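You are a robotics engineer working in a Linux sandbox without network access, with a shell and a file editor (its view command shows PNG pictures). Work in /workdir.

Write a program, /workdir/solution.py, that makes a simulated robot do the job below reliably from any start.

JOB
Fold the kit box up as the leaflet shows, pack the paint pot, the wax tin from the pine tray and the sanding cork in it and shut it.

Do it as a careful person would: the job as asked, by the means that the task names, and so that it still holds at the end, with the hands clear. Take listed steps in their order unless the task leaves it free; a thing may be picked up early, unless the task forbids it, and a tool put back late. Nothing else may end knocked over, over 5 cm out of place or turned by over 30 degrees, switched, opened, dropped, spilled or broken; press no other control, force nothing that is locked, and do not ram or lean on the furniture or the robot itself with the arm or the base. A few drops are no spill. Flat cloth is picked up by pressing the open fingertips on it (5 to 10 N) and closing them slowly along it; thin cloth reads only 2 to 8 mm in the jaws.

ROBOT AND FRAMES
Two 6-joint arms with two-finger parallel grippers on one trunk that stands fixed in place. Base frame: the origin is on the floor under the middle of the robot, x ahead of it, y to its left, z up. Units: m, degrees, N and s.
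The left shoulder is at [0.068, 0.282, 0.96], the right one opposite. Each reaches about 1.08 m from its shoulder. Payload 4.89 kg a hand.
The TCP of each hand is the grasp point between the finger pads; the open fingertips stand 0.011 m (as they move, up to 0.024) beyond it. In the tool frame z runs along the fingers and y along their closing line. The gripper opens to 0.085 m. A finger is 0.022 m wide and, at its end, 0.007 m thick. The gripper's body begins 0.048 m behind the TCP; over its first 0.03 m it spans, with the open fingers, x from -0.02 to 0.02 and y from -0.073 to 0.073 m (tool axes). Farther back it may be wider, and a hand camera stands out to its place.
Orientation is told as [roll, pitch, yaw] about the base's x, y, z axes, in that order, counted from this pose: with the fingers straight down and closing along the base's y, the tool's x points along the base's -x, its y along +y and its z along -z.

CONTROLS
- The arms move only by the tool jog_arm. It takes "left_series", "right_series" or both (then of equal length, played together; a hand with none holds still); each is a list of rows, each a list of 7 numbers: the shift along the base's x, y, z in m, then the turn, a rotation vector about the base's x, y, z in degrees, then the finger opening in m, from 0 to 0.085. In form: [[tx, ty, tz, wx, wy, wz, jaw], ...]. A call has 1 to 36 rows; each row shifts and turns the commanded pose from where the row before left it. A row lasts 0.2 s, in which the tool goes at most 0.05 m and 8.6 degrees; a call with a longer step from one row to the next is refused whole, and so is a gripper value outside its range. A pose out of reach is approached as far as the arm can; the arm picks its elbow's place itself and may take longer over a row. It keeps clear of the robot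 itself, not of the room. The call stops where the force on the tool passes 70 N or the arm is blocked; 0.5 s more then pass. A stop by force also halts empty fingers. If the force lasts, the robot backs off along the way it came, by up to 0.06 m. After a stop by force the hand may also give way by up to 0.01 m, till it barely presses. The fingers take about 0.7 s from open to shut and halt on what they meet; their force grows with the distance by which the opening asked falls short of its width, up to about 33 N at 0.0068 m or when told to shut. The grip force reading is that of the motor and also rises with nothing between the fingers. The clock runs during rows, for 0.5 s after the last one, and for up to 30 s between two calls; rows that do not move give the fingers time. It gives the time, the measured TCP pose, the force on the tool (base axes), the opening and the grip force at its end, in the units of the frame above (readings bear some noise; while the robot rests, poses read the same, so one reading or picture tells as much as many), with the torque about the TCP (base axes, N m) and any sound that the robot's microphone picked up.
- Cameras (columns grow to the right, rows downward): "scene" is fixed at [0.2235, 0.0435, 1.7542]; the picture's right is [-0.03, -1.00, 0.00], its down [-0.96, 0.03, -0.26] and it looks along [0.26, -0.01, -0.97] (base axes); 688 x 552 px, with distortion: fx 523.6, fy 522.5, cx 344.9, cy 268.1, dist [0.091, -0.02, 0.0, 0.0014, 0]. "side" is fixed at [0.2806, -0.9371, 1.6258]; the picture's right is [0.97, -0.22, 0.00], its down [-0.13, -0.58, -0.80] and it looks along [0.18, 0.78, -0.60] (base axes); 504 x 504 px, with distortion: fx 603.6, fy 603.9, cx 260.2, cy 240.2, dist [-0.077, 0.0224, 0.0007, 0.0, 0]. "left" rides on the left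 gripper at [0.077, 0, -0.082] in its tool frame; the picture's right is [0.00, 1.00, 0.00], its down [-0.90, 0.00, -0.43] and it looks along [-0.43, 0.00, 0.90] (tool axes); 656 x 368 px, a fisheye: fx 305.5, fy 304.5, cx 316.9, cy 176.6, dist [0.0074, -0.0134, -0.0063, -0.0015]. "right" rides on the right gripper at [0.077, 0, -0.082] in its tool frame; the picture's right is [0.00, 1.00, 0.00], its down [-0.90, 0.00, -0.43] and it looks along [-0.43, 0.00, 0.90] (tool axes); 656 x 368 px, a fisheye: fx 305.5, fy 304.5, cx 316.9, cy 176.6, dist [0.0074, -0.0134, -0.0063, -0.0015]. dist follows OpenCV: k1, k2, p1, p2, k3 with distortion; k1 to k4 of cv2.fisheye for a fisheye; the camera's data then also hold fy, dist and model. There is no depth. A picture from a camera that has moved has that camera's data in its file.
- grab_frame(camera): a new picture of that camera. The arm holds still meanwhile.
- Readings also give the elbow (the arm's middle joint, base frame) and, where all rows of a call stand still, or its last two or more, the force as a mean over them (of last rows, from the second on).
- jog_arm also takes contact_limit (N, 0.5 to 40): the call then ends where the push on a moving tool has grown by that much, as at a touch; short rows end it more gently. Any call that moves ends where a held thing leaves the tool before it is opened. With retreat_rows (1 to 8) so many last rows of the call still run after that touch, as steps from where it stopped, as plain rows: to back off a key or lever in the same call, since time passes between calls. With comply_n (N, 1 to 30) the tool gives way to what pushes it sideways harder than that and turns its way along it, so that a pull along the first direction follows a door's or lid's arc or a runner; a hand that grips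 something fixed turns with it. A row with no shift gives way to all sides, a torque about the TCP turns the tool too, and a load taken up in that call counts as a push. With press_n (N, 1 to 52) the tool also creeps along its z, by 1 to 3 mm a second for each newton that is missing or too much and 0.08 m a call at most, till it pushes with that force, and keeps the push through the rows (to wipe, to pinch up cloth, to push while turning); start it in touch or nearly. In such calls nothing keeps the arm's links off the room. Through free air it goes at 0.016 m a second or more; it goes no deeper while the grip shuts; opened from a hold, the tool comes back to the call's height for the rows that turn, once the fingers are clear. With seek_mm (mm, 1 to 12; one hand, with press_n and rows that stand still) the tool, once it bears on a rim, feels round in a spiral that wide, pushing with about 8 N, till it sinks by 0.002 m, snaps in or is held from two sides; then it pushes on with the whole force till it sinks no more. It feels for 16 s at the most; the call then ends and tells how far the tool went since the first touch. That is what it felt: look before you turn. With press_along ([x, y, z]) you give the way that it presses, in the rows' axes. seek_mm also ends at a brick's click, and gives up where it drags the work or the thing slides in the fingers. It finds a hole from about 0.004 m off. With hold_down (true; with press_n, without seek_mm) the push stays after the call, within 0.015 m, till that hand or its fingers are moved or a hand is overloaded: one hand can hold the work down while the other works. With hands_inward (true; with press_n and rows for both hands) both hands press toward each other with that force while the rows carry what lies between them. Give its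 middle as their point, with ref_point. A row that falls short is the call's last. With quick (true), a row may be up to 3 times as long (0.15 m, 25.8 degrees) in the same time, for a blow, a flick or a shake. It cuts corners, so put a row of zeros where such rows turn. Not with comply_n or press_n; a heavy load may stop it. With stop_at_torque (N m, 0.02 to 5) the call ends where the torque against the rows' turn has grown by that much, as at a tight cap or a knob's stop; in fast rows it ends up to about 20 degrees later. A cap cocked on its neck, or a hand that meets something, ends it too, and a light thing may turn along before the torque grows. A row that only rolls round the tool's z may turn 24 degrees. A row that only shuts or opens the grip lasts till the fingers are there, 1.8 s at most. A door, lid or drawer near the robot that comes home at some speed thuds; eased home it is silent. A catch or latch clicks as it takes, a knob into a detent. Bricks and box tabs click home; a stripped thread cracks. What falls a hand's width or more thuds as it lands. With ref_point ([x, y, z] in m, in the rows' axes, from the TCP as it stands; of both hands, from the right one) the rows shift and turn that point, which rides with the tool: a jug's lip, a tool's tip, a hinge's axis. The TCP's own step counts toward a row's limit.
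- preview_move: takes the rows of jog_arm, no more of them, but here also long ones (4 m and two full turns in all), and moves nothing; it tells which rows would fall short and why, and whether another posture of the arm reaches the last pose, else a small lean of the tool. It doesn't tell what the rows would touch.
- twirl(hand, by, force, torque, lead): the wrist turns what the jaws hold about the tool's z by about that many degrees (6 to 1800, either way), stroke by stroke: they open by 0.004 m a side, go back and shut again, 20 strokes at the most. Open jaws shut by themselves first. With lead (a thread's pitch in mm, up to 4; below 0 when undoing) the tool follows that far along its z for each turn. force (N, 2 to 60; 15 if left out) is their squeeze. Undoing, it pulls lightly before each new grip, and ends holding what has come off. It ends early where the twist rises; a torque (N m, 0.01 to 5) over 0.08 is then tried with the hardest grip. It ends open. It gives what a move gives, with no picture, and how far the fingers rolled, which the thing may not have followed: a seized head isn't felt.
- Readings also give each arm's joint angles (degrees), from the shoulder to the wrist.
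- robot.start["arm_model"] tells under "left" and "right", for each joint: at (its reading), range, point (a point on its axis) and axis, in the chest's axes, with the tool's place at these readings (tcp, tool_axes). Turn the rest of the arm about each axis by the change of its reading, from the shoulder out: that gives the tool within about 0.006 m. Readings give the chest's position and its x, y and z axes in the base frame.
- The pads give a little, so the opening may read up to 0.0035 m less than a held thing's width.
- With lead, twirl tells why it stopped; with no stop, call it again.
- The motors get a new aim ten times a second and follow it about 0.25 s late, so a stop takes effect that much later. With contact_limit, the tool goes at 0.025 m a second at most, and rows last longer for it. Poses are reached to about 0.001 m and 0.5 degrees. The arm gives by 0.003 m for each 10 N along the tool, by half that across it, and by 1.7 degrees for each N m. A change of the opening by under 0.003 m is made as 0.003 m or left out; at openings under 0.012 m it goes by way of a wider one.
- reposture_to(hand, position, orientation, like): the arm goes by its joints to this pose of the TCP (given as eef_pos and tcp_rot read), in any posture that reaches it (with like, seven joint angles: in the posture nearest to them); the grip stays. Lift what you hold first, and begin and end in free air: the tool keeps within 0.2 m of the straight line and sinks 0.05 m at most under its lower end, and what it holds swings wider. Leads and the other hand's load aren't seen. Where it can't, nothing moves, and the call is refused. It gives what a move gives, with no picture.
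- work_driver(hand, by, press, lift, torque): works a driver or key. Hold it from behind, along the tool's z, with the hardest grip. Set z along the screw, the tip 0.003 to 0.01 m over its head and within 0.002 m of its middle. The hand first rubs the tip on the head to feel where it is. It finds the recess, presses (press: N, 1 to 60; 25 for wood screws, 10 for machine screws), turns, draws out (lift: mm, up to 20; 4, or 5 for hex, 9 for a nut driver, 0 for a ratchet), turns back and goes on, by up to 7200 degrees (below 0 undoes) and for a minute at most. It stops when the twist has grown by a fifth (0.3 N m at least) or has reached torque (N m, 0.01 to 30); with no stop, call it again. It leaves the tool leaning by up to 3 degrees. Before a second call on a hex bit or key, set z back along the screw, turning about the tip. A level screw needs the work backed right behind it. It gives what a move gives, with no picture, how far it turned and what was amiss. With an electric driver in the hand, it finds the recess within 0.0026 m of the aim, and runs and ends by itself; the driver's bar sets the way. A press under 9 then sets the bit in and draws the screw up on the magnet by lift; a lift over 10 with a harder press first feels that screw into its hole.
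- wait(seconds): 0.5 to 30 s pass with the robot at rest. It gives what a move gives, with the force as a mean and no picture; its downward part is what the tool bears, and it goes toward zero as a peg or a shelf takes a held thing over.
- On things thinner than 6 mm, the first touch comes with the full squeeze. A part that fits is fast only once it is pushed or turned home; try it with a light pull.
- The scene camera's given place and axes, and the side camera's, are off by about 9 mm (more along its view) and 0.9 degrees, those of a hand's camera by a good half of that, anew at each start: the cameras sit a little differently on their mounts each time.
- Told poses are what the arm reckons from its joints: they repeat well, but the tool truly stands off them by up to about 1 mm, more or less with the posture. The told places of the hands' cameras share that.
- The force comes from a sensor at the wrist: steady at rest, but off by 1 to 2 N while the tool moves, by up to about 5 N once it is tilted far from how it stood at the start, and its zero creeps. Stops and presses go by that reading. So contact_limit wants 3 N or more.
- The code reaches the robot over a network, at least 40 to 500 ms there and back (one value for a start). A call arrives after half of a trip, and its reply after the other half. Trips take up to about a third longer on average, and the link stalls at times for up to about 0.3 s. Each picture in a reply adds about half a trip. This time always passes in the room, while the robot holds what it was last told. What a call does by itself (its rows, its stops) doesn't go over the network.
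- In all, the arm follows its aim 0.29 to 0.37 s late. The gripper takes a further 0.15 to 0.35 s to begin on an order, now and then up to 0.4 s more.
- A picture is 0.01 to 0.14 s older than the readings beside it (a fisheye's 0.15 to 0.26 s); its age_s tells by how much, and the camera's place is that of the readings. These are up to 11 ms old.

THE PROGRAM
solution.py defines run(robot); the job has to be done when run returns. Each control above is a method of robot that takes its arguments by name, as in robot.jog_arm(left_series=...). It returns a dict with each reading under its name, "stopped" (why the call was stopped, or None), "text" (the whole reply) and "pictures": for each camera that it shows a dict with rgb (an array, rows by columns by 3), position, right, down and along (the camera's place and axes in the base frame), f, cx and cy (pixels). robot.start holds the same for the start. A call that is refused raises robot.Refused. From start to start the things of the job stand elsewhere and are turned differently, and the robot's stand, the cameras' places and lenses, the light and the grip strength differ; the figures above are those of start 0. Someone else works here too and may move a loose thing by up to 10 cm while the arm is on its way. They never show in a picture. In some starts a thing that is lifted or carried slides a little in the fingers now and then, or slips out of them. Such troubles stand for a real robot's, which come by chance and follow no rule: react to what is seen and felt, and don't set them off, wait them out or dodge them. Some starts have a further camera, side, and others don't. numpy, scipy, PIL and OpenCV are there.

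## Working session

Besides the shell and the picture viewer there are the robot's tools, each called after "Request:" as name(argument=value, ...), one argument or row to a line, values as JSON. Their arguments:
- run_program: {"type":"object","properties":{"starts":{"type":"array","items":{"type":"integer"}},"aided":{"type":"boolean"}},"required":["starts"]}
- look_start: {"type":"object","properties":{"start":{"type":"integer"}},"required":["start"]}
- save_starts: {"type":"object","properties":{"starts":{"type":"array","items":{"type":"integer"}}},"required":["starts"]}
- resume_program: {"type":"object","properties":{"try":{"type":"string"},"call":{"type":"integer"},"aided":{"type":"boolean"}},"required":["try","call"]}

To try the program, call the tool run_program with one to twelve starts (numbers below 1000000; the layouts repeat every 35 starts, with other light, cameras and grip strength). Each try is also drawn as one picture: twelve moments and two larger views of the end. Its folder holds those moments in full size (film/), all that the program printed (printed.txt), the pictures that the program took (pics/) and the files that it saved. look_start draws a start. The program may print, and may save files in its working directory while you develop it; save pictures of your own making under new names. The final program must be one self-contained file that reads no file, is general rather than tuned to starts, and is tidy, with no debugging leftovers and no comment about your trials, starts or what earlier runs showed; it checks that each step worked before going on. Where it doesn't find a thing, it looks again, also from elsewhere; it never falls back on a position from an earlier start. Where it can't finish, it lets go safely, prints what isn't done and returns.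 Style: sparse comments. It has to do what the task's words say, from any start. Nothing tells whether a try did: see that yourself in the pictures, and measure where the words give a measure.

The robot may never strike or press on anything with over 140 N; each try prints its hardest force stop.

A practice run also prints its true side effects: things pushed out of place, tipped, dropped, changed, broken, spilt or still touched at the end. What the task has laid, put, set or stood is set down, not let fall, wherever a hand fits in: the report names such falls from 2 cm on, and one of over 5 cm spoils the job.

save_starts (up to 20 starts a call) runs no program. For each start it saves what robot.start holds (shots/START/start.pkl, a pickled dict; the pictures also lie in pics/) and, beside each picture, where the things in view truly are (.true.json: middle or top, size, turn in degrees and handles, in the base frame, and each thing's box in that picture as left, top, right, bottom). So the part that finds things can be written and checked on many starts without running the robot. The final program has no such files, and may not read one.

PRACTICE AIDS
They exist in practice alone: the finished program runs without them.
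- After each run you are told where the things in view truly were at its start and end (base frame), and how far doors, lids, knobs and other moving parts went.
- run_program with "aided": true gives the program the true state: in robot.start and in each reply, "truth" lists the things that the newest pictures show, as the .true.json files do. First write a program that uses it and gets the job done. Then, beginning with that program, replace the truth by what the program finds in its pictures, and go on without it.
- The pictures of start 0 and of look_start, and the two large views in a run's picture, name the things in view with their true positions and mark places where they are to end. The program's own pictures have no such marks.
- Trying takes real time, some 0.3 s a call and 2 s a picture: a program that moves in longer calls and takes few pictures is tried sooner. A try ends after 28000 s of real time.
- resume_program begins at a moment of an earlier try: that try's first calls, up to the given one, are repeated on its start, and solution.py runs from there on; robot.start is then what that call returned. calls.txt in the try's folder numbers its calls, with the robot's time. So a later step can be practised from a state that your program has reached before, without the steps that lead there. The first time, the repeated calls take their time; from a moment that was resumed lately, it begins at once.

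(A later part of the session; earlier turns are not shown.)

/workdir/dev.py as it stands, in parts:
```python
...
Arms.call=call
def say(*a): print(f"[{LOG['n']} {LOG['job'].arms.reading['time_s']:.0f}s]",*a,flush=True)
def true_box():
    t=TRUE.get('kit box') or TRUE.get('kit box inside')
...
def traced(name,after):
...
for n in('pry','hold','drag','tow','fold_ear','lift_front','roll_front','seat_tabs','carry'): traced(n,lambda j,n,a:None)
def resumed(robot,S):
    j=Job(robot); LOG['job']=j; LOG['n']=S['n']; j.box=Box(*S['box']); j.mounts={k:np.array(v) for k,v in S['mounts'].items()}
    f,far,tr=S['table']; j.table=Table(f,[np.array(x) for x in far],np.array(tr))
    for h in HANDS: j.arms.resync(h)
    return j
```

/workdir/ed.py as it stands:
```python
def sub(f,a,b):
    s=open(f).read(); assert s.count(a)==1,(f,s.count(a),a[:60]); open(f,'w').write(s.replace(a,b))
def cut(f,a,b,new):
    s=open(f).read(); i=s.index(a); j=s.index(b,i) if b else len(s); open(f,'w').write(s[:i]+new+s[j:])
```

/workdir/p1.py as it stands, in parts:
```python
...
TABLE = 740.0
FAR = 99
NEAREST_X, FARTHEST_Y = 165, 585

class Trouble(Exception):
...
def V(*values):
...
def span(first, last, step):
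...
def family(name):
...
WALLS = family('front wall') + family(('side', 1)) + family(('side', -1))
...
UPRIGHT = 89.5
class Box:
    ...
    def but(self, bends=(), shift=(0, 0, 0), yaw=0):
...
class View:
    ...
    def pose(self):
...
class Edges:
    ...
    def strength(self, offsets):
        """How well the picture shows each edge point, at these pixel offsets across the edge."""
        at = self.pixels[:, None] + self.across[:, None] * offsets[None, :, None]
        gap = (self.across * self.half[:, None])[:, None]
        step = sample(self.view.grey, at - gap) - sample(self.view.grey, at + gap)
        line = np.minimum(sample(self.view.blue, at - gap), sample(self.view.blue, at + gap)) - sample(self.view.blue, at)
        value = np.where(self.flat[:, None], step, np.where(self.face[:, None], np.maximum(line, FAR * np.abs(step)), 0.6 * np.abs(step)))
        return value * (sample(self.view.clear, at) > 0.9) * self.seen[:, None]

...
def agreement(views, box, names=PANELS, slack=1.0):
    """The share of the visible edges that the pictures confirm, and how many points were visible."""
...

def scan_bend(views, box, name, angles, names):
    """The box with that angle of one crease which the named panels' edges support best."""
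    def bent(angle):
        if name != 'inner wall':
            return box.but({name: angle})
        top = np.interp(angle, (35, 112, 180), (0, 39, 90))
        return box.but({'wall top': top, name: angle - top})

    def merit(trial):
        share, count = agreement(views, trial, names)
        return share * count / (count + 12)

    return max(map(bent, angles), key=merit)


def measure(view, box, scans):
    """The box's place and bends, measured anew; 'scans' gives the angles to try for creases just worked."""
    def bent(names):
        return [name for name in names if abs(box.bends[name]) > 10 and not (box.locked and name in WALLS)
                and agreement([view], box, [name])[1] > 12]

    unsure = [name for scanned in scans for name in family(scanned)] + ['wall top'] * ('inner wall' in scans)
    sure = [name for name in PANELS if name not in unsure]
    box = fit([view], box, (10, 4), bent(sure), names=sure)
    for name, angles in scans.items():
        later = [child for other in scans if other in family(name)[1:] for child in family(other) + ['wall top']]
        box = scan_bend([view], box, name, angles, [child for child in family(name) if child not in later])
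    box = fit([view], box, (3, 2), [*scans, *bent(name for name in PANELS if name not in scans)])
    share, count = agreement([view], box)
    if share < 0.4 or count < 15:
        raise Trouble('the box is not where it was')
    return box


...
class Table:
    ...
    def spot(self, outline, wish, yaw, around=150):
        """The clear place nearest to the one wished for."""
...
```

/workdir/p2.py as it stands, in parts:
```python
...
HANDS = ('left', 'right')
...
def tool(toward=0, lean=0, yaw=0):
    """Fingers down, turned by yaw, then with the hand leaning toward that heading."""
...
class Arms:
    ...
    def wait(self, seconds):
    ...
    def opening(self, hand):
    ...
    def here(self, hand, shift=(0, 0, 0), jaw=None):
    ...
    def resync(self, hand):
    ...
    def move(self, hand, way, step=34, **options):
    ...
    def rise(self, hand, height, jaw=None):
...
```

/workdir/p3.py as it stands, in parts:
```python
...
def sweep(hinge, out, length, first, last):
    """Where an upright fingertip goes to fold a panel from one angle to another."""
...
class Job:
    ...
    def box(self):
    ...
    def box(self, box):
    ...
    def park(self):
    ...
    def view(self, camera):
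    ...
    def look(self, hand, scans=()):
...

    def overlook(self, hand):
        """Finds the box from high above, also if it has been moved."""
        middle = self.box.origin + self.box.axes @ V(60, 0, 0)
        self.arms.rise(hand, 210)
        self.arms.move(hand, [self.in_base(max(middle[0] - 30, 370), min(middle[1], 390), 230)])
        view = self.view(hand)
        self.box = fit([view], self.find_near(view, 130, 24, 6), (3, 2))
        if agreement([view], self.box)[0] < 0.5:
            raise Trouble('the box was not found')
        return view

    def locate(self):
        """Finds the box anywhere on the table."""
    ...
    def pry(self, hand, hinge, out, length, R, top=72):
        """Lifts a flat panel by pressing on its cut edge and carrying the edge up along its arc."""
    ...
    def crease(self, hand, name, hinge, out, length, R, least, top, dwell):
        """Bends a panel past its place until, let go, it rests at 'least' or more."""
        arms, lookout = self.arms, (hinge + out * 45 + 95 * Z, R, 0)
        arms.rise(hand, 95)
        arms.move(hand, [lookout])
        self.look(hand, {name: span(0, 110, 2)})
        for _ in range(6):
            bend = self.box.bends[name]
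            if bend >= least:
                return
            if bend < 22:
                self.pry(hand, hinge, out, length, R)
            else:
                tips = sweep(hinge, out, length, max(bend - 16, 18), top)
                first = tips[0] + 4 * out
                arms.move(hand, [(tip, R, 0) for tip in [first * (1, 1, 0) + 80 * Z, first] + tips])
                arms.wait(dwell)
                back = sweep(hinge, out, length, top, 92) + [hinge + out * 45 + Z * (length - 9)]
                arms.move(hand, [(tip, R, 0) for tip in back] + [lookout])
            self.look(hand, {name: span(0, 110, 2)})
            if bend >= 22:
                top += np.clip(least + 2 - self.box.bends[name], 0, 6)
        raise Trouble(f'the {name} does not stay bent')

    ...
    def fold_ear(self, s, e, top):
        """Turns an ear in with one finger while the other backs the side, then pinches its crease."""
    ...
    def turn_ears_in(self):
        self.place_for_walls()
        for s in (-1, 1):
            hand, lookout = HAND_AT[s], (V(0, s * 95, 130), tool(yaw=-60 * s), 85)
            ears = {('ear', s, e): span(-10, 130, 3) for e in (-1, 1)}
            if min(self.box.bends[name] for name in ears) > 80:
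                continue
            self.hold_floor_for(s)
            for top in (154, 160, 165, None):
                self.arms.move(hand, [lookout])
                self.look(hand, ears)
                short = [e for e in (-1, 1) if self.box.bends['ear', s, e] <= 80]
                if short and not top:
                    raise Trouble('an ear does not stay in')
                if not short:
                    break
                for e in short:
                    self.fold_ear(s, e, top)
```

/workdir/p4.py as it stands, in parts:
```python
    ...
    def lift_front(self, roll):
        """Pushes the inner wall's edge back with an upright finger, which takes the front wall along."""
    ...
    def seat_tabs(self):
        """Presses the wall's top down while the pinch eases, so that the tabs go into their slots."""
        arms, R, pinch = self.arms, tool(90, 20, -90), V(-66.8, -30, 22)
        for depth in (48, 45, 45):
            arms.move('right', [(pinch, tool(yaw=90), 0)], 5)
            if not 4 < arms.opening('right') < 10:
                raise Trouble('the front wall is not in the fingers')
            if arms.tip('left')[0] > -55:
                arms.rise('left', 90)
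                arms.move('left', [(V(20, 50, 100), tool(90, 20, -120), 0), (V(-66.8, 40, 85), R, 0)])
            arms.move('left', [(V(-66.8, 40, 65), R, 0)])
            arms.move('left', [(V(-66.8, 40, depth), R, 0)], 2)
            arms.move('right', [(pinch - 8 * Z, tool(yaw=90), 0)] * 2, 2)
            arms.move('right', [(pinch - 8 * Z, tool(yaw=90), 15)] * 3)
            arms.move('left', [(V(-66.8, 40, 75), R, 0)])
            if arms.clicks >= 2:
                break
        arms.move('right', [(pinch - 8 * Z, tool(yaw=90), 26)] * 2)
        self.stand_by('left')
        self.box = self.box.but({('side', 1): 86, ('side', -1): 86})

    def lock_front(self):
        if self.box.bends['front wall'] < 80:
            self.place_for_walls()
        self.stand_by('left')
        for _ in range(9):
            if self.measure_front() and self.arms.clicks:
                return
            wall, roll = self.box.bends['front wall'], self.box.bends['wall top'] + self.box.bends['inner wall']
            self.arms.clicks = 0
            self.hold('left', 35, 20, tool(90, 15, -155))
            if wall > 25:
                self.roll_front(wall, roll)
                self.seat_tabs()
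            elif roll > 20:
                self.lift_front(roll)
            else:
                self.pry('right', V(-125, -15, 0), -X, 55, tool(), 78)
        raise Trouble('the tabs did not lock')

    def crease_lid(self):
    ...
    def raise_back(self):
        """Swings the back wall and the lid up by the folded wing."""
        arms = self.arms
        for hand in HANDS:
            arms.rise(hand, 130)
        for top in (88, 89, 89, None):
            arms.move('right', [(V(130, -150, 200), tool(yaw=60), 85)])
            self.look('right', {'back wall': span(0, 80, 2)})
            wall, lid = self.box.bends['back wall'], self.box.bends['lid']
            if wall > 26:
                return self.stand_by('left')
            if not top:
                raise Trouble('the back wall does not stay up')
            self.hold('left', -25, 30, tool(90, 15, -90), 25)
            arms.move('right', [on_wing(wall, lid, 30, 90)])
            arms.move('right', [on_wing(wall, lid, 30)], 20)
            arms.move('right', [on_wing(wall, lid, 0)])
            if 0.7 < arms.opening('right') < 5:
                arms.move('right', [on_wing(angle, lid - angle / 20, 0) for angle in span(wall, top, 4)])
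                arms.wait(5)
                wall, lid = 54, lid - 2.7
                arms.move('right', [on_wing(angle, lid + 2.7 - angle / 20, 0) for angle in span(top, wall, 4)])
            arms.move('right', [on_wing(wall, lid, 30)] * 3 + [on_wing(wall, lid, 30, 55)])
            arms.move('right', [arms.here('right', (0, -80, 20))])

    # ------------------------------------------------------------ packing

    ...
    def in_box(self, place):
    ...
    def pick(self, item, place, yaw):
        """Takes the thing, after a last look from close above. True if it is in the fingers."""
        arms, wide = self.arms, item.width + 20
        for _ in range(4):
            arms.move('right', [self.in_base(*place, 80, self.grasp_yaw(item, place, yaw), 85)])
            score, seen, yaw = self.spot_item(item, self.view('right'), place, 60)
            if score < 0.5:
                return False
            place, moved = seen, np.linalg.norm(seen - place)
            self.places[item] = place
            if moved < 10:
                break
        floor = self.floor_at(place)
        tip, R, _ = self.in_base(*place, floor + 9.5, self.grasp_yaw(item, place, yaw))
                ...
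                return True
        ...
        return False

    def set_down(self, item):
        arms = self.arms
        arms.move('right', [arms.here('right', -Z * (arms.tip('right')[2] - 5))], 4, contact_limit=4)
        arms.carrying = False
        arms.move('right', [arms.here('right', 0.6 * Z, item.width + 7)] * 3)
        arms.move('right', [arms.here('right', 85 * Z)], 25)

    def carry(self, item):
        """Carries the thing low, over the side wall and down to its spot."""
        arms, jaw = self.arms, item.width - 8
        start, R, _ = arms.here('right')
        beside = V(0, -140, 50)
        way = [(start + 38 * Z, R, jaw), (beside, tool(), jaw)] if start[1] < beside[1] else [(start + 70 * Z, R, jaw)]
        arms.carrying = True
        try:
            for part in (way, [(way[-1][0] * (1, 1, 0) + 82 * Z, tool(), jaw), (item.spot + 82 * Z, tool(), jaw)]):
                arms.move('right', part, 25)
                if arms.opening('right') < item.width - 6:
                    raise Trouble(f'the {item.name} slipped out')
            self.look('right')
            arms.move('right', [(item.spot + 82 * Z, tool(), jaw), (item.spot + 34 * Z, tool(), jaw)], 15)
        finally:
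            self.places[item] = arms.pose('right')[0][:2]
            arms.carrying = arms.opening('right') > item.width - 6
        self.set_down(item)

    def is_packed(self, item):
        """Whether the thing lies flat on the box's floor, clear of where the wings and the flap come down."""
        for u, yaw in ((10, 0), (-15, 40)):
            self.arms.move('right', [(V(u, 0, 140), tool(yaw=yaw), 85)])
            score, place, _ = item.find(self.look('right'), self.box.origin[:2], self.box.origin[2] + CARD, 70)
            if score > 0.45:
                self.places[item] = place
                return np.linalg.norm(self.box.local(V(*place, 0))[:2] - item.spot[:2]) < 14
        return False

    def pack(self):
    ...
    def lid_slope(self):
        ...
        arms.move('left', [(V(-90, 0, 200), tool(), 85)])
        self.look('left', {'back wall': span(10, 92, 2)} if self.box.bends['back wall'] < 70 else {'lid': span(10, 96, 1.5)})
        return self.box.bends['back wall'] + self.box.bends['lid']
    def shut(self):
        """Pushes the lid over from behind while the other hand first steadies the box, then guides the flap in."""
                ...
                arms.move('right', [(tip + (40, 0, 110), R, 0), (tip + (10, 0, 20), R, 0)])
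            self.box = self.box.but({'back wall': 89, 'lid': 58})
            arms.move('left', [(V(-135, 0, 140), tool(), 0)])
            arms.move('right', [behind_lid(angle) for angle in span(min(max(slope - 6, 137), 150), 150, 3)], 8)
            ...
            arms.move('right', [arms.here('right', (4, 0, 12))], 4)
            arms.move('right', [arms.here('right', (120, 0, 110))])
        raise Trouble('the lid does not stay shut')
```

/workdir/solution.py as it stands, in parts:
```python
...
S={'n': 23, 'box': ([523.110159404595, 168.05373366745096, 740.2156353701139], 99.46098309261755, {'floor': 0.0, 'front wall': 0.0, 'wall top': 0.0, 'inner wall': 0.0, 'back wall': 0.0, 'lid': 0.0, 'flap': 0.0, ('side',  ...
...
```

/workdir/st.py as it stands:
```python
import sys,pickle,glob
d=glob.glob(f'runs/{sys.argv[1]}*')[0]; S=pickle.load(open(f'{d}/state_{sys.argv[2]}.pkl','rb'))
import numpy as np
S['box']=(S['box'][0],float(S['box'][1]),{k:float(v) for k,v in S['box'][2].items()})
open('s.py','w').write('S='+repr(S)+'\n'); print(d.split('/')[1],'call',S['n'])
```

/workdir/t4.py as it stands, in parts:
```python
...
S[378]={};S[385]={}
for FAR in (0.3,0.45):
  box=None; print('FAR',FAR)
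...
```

View /workdir/a.png

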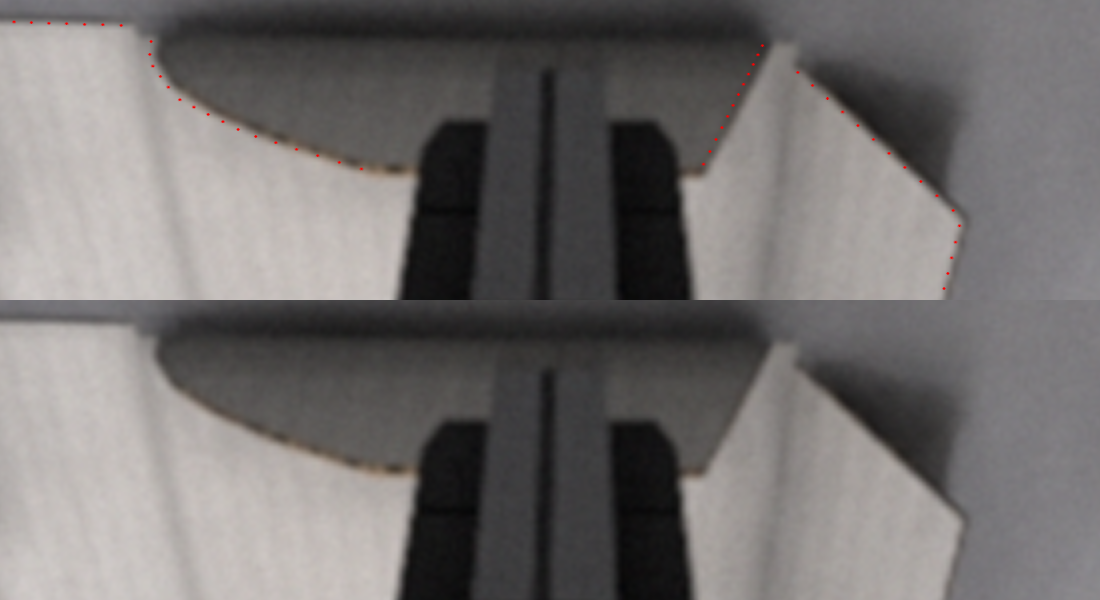

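```bash
cd /workdir && python3 - <<'EOF'
from ed import *
sub('p1.py',"FAR = 99\n","")
sub('p1.py',"FAR * np.abs(step)","0.35 * np.abs(step)")
cut('p1.py','def scan_bend(','def measure(','''COUPLED = {'inner wall': ('wall top', (35, 112, 180), (0, 39, 90)), 'lid': ('back wall', (0, 80, 100, 180), (0, 80, 84, 89.5))}


def scan_bend(view, box, name, angles, names):
    """The box with that angle of a crease which the named panels' edges support best.

    The angle of a coupled crease includes the share that the crease before it takes.
    """
    before, totals, shares = COUPLED.get(name, ('floor', (0, 180), (0, 0)))
    expected = box.bends[name] + box.bends[before]

    def bent(angle):
        share = np.interp(angle, totals, shares)
        return box.but({before: share, name: angle - share})

    def merit(angle):
        share, count = agreement([view], bent(angle), names)
        return share * count / (count + 12) - min(abs(angle - expected), 30) / 250

    return bent(max(angles, key=merit))


''')
sub('p1.py',"""    unsure = [name for scanned in scans for name in family(scanned)] + ['wall top'] * ('inner wall' in scans)
""","""    def moving(name):
        return family(COUPLED[name][0] if name in COUPLED else name)

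    unsure = [child for name in scans for child in moving(name)]
""")
sub('p1.py',"for child in family(other) + ['wall top']]","for child in moving(other)]")
sub('p1.py',"scan_bend([view], box, name, angles, [child for child in family(name) if","scan_bend(view, box, name, angles, [child for child in moving(name) if")
sub('p3.py','''    def overlook(''','''    def expect(self, bends):
        self.box = self.box.but(bends)

    def overlook(''')
cut('p3.py',"        arms, lookout = self.arms, (hinge + out * 45","        raise Trouble(f'the {name} does not","""        arms, lookout = self.arms, hinge + out * 45 + 95 * Z
        arms.rise(hand, 95)
        for attempt in range(7):
            arms.move(hand, [(lookout, R, 85)])
            self.look(hand, {name: span(0, 110, 2)})
            bend = self.box.bends[name]
            if bend >= least:
                return
            arms.move(hand, [(lookout, R, 0)] * 3)
            if bend < 22:
                self.pry(hand, hinge, out, length, R)
                self.expect({name: 35})
                continue
            top += min(least + 2 - bend, 6) * (bend > least - 12 and attempt > 1)
            tips = sweep(hinge, out, length, max(bend - 16, 18), top)
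            first = tips[0] + 4 * out
            arms.move(hand, [(tip, R, 0) for tip in [first * (1, 1, 0) + 80 * Z, first] + tips])
            arms.wait(dwell)
            back = sweep(hinge, out, length, top, 92) + [hinge + out * 45 + Z * (length - 9), lookout]
            arms.move(hand, [(tip, R, 0) for tip in back])
            self.expect({name: least + 4})
""")
sub('p3.py',"                    self.fold_ear(s, e, top)","                    self.fold_ear(s, e, top)\n                    self.expect({('ear', s, e): 89})")
sub('p4.py',"        self.box = self.box.but({('side', 1): 86, ('side', -1): 86})\n","        self.expect({('side', 1): 86, ('side', -1): 86})\n")
sub('p4.py',"                self.lift_front(roll)\n","                self.lift_front(roll)\n                self.expect({'front wall': 41})\n")
sub('p4.py',"-X, 55, tool(), 78)\n","-X, 55, tool(), 78)\n                self.expect({'inner wall': 34})\n")
sub('p4.py',"            arms.move('right', [arms.here('right', (0, -80, 20))])\n","            arms.move('right', [arms.here('right', (0, -80, 20))])\n            self.expect({'back wall': 35})\n")
cut('p4.py','    def set_down(','    def is_packed(','''    def set_down(self, item):
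        arms = self.arms
        arms.carrying = False
        arms.move('right', [arms.here('right', -Z * (arms.tip('right')[2] - 4))], 4, contact_limit=4)
        arms.move('right', [arms.here('right', 0.6 * Z, item.width + 7)] * 3)
        arms.move('right', [arms.here('right', 85 * Z)], 25)

    def carry(self, item):
        """Carries the thing low, over the side wall and down to its spot; on trouble it is put back."""
        arms, jaw = self.arms, item.width - 8
        start, R, _ = arms.here('right')
        low = [(start + 38 * Z, R, jaw), (V(0, -140, 50), tool(), jaw)] if start[1] < -140 else [(start + 70 * Z, R, jaw)]
        over = (item.spot + 82 * Z, tool(), jaw)
        arms.carrying = True
        try:
            arms.move('right', low + [(low[-1][0] * (1, 1, 0) + 82 * Z, tool(), jaw), over], 25)
            self.look('right')
            arms.move('right', [over, (item.spot + 36 * Z, tool(), jaw)], 15)
        except Trouble:
            arms.carrying = False
            arms.wait(1)
            if arms.opening('right') < item.width - 6:
                print(f'The {item.name} left the fingers; looking for it.')
                self.places[item] = arms.pose('right')[0][:2]
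                return
            arms.rise('right', 82)
            arms.move('right', [(start * (1, 1, 0) + 82 * Z, R, jaw), (start + 25 * Z, R, jaw)], 25)
            self.set_down(item)
            raise
        self.places[item] = arms.pose('right')[0][:2]
        self.set_down(item)

''')
sub('p4.py',"item.spot[:2]) < 14","item.spot[:2]) < 9")
sub('p4.py',"        arms, wide = self.arms, item.width + 20\n","        arms, wide = self.arms, item.width + (12 if self.in_box(place) else 20)\n")
sub('p4.py',"{'back wall': span(10, 92, 2)} if self.box.bends['back wall'] < 70 else {'lid': span(10, 96, 1.5)}","{'lid': span(16, 184, 1), 'flap': span(36, 100, 2)}")
sub('p4.py',"            self.box = self.box.but({'back wall': 89, 'lid': 58})\n","")
sub('p4.py',"""            arms.move('right', [arms.here('right', (120, 0, 110))])
""","""            arms.move('right', [arms.here('right', (120, 0, 110))])
            self.expect({'back wall': UPRIGHT, 'lid': 91, 'flap': 88})
""")
s=open('p4.py').read()
s+='''
    # ------------------------------------------------------------ after trouble

    def let_go(self):
        """Opens a pinch, draws both hands straight back and parks them."""
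        arms = self.arms
        for hand in HANDS:
            arms.resync(hand)
            jaw = arms.opening(hand)
            if jaw > arms.jaw[hand] + 0.7:
                arms.move(hand, [arms.here(hand, jaw=min(jaw + 14, 85))] * 4)
            tip, R, jaw = arms.here(hand)
            arms.move(hand, [(tip - 40 * R[:, 2], R, jaw)], 10)
        self.park()

    def recover(self):
        self.let_go()
        known = self.box
        try:
            self.locate()
        except Trouble:
            self.box = known


def run(robot):
    job = Job(robot)
    steps = [('finding the box', job.survey), ('laying it out', job.lay_out), ('raising the sides', job.raise_sides),
             ('turning the ears in', job.turn_ears_in), ('locking the front wall', job.lock_front),
             ('folding the flap and wings', job.crease_lid), ('raising the back wall', job.raise_back),
             ('packing', job.pack), ('shutting the lid', job.shut)]
    for i, (what, step) in enumerate(steps):
        for attempt in range(4):
            try:
                if attempt:
                    job.recover()
                step()
                break
            except Trouble as trouble:
                print(f'Trouble with {what}: {trouble}')
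        else:
            try:
                job.let_go()
            except Trouble as trouble:
                print(f'Trouble with letting go: {trouble}')
            print('Not done: ' + ', '.join(name for name, _ in steps[i:]) + '.')
            return
    print('The box is folded, packed and shut.')
'''
open('p4.py','w').write(s)
EOF
sed -i 's/^for FAR in (0.3,0.45):/for FAR in (0,):/' t4.py; python3 t4.py; python3 st.py 035 raise_back; cat > e.py <<'EOF'
def run(robot):
    j=resumed(robot,S); j.expect(dict.fromkeys(WALLS,UPRIGHT)); j.arms.clicks=2
    try:
        j.pack(); j.shut()
    except Trouble as e: say('END',e); j.view('scene')
EOF
./mk.sh
```

```text
FAR 0
90 [0.6 0.8] 0.1 1.00 | 100 [0.6 1.4] 0.0 0.83 | 105 [0.9 1.5] -0.1 0.99 | 118 [-2.   0.2] 0.1 1.00 | 128 [-2.   0.5] 0.1 0.92 | 133 [-1.8  0.7] 0.2 0.98 | 144 [-1.4 -0.5] 0.2 0.92 | 161 [-1.4  0.6] 0.2 0.94 | 172 [0.8 1.2] 0.1 0.99 (ear11)=8(-1) | 189 [0.8 1. ] 0.1 0.99 | 196 [-1.6  0.3] 0.3 0.90 | 213 [-2.1 -0.3] 0.6 0.94 | top (np.float32(0.27413943), 80)
220 [-2.3 -0.2] 0.5 0.92 inner wall=31(35) | top (np.float32(0.7270397), 80)
264 [-0.9 -0.4] 0.1 0.98 | 275 [-1.5 -0.5] -0.2 0.99 | 280 [-1.4 -0.8] -0.2 0.98 | 292 [-1.9 -0.2] -0.2 0.98 | 302 [-2.3 -0.3] -0.1 0.97 | 307 [-2.5 -0.3] -0.3 0.93 | 318 [0.9 1.1] -0.2 0.86 | 329 [0.  0.9] -0.1 0.83 | 334 [0.  0.6] -0.1 0.83 | 339 [0.1 1.2] -0.1 0.83 | 345 [-1.6 -0.8] -0.0 0.84 | 360 [-2.5 -1. ] 0.9 0.82 | 378 [-2.1  0.3] 0.7 0.73 | 385 [-2.2  0. ] 0.7 0.94 | 
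035_start16 call 362
```

Request:
resume_program(
  try="035_start16",
  call=362,
  aided=true,
)

```text
start 16: the program ran to its end; ended at 1041 s after 115 calls; force stops 0; side effects: none; picture: runs/036_start16/film.png
truly, at the start (base frame, m): kit box middle [0.522, 0.166, 0.741], turned 9.0 degrees; paint pot middle [0.321, -0.173, 0.756], turned -79.0 degrees; kit box inside top [0.522, 0.167, 0.742], turned 9.0 degrees; wax tin middle [0.396, -0.159, 0.754], turned -79.0 degrees; sanding cork middle [0.472, -0.144, 0.754], turned -79.0 degrees; kit box back wall middle [0.508, 0.261, 0.741], turned to -0.0 degrees (shut 90.0, open 0.0); kit box right side middle [0.631, 0.183, 0.741], turned to -0.0 degrees (shut 90.0, open 0.0); kit box left side middle [0.414, 0.149, 0.741], turned to -0.0 degrees (shut 90.0, open 0.0); kit box front wall middle [0.537, 0.071, 0.741], turned to -0.0 degrees (shut 90.0, open 0.0); kit box right back ear middle [0.616, 0.277, 0.741], turned to 0.0 degrees (shut 90.0, open 0.0); kit box left back ear middle [0.399, 0.244, 0.741], turned to 0.0 degrees (shut 90.0, open 0.0); kit box wall top middle [0.541, 0.043, 0.741], turned to -0.0 degrees (shut 90.0, open 0.0); kit box right front ear middle [0.646, 0.088, 0.741], turned to -0.0 degrees (shut 90.0, open 0.0); kit box lid middle [0.493, 0.353, 0.741], turned to 0.0 degrees (shut 90.0, open 0.0); kit box left front ear middle [0.429, 0.054, 0.741], turned to -0.0 degrees (shut 90.0, open 0.0); kit box inner wall middle [0.546, 0.015, 0.741], turned to 0.0 degrees (shut 90.0, open 0.0)
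truly, at the end (base frame, m): kit box middle [0.429, 0.18, 0.741], turned -180.0 degrees; kit box inside top [0.429, 0.179, 0.742], turned -180.0 degrees; wax tin middle [0.459, 0.148, 0.752], turned -172.0 degrees; sanding cork middle [0.395, 0.181, 0.752], turned -90.0 degrees; kit box wall top middle [0.429, 0.248, 0.794], turned to 84.1 degrees (shut 90.0, open 0.0); kit box lid flap middle [0.429, 0.241, 0.773], turned to 88.0 degrees (shut 90.0, open 0.0); kit box front wall middle [0.429, 0.25, 0.768], turned to 89.5 degrees (shut 90.0, open 0.0); kit box inner wall middle [0.429, 0.245, 0.768], turned to 95.1 degrees (shut 90.0, open 0.0); kit box left front ear middle [0.483, 0.247, 0.768], turned to 89.6 degrees (shut 90.0, open 0.0); kit box right front ear middle [0.374, 0.247, 0.768], turned to 89.6 degrees (shut 90.0, open 0.0); kit box lid middle [0.429, 0.174, 0.794], turned to 91.8 degrees (shut 90.0, open 0.0); kit box left lid wing middle [0.509, 0.178, 0.774], turned to 89.7 degrees (shut 90.0, open 0.0); kit box right lid wing middle [0.348, 0.178, 0.774], turned to 88.0 degrees (shut 90.0, open 0.0); kit box left side middle [0.513, 0.18, 0.768], turned to 89.2 degrees (shut 90.0, open 0.0); kit box right side middle [0.345, 0.18, 0.768], turned to 89.2 degrees (shut 90.0, open 0.0); kit box back wall middle [0.429, 0.109, 0.768], turned to 87.7 degrees (shut 90.0, open 0.0)
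truly, parts that move: kit box back wall turns from 90 (shut) to 0 (open) degrees: -0 at the start, -1 to 90.5 on the way, 87.7 at the end; kit box right side turns from 90 (shut) to 0 (open) degrees: -0 at the start, -0 to 144.1 on the way, 89.2 at the end; kit box left side turns from 90 (shut) to 0 (open) degrees: -0 at the start, -0 to 142.8 on the way, 89.2 at the end; kit box front wall turns from 90 (shut) to 0 (open) degrees: -0 at the start, -0 to 90.5 on the way, 89.5 at the end; kit box right back ear turns from 90 (shut) to 0 (open) degrees: 0 at the start, -13 to 155.8 on the way, 89.5 at the end; kit box left back ear turns from 90 (shut) to 0 (open) degrees: 0 at the start, -10.4 to 155.7 on the way, 89.5 at the end; kit box wall top turns from 90 (shut) to 0 (open) degrees: -0 at the start, -0 to 87.7 on the way, 84.1 at the end; kit box right front ear turns from 90 (shut) to 0 (open) degrees: -0 at the start, -13 to 155.7 on the way, 89.6 at the end
[374 816s] pick paint pot [ 319.1 -173.4] true (array([ 321., -175.,  757.]), 0) open 45.2
[377 822s] lookr 378,175,-0 err -1.7,0.2,0.6 back=35(35) flap=52(52) wL=88(90) wR=86(86)
[384 834s] lookr 378,175,-0 err -2.2,0.2,0.6
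[384 834s] is_packed paint pot [350.8 206.2] true (array([353., 206., 754.]), 0) open 84.7
[394 855s] pick wax tin [ 394.1 -158.4] true (array([ 396., -159.,  754.]), 0) open 51.7
The wax tin left the fingers; looking for it.
[406 878s] pick wax tin [ 389.6 -147.3] true (array([ 391., -148.,  754.]), 0) open 51.7
[409 884s] lookr 378,175,-0 err -1.8,0.2,0.5
[416 897s] lookr 378,175,-0 err -1.9,0.1,0.5
[416 897s] is_packed wax tin [410.1 204.1] true (array([412., 204., 752.]), 0) open 85.1
[426 917s] pick sanding cork [ 471.6 -143.3] true (array([ 472., -144.,  754.]), 0) open 44.8
[429 923s] lookr 378,175,-0 err -2.1,-0.3,0.7
[436 935s] lookr 378,175,-0 err -2.0,-0.0,0.6
[436 935s] is_packed sanding cork [377. 141.] true (array([379., 141., 752.]), 0) open 84.7
[436 935s] == pack
[442 947s] overl 380,176,-1 err 0.1,0.5,0.2
[451 970s] overl 429,181,-90 err -0.2,0.7,-0.0
[455 977s] lookl 429,181,-90 err -0.1,0.8,0.1
[476 1035s] lookl 429,177,-90 err -0.3,-3.2,-0.3 back=90(88) lid=91(92) flap=70(88)
[477 1040s] == shut
```

View /workdir/runs/036_start16/film.png

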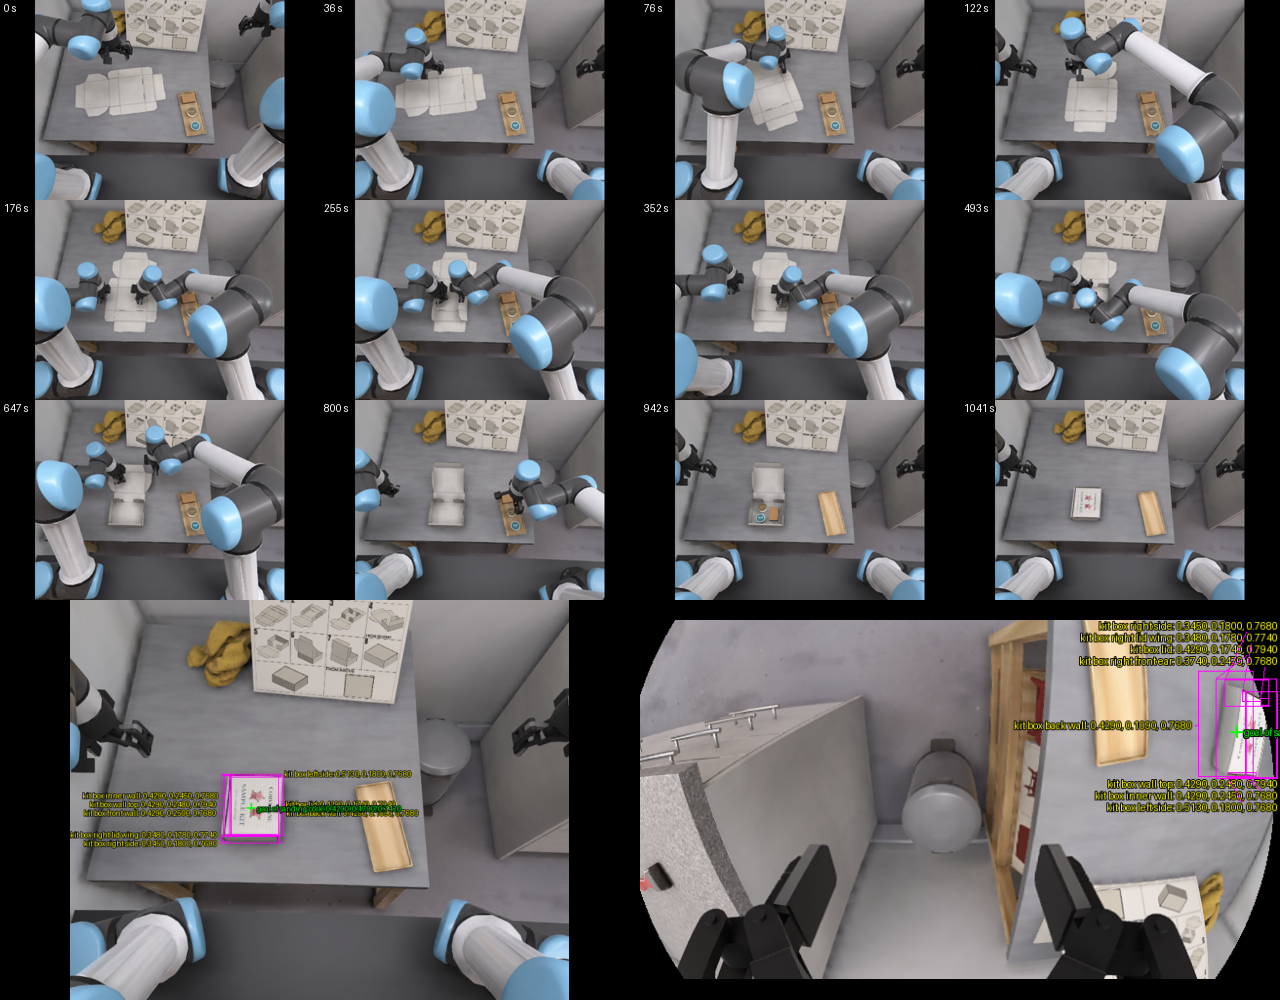

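```bash
cd /workdir && cat p1.py p2.py p3.py p4.py > good_036.py
```

```text
(no output)
```

```bash
cd /workdir && python3 - <<'EOF'
from ed import *
sub('dev.py','''def say(*a): print(f"[{LOG['n']} {LOG['job'].arms.reading['time_s']:.0f}s]",*a,flush=True)''','''def say(*a):
    with open('log.txt','a') as f: print(f"[{LOG['n']} {LOG['job'].arms.reading['time_s']:.0f}s]",*a,file=f)''')
sub('dev.py',"def resumed(","""_init=Job.__init__
def init(self,robot): _init(self,robot); LOG['job']=self
Job.__init__=init
for n in('recover','let_go','locate'): traced(n,lambda j,n,a:say('--',n))
def resumed(""")
sub('dev.py',"j=Job(robot); LOG['job']=j; LOG['n']=S['n'];","j=Job(robot); LOG['n']=S['n']; j.arms.clicks=2*(S['box'][2]['front wall']==UPRIGHT);")
EOF
cat > full.sh <<'EOF'
#!/bin/sh
cat p1.py p2.py p3.py p4.py dev.py > solution.py; python3 -c "import ast;ast.parse(open('solution.py').read())"
EOF
chmod +x full.sh; ./full.sh
```

```text
(no output)
```

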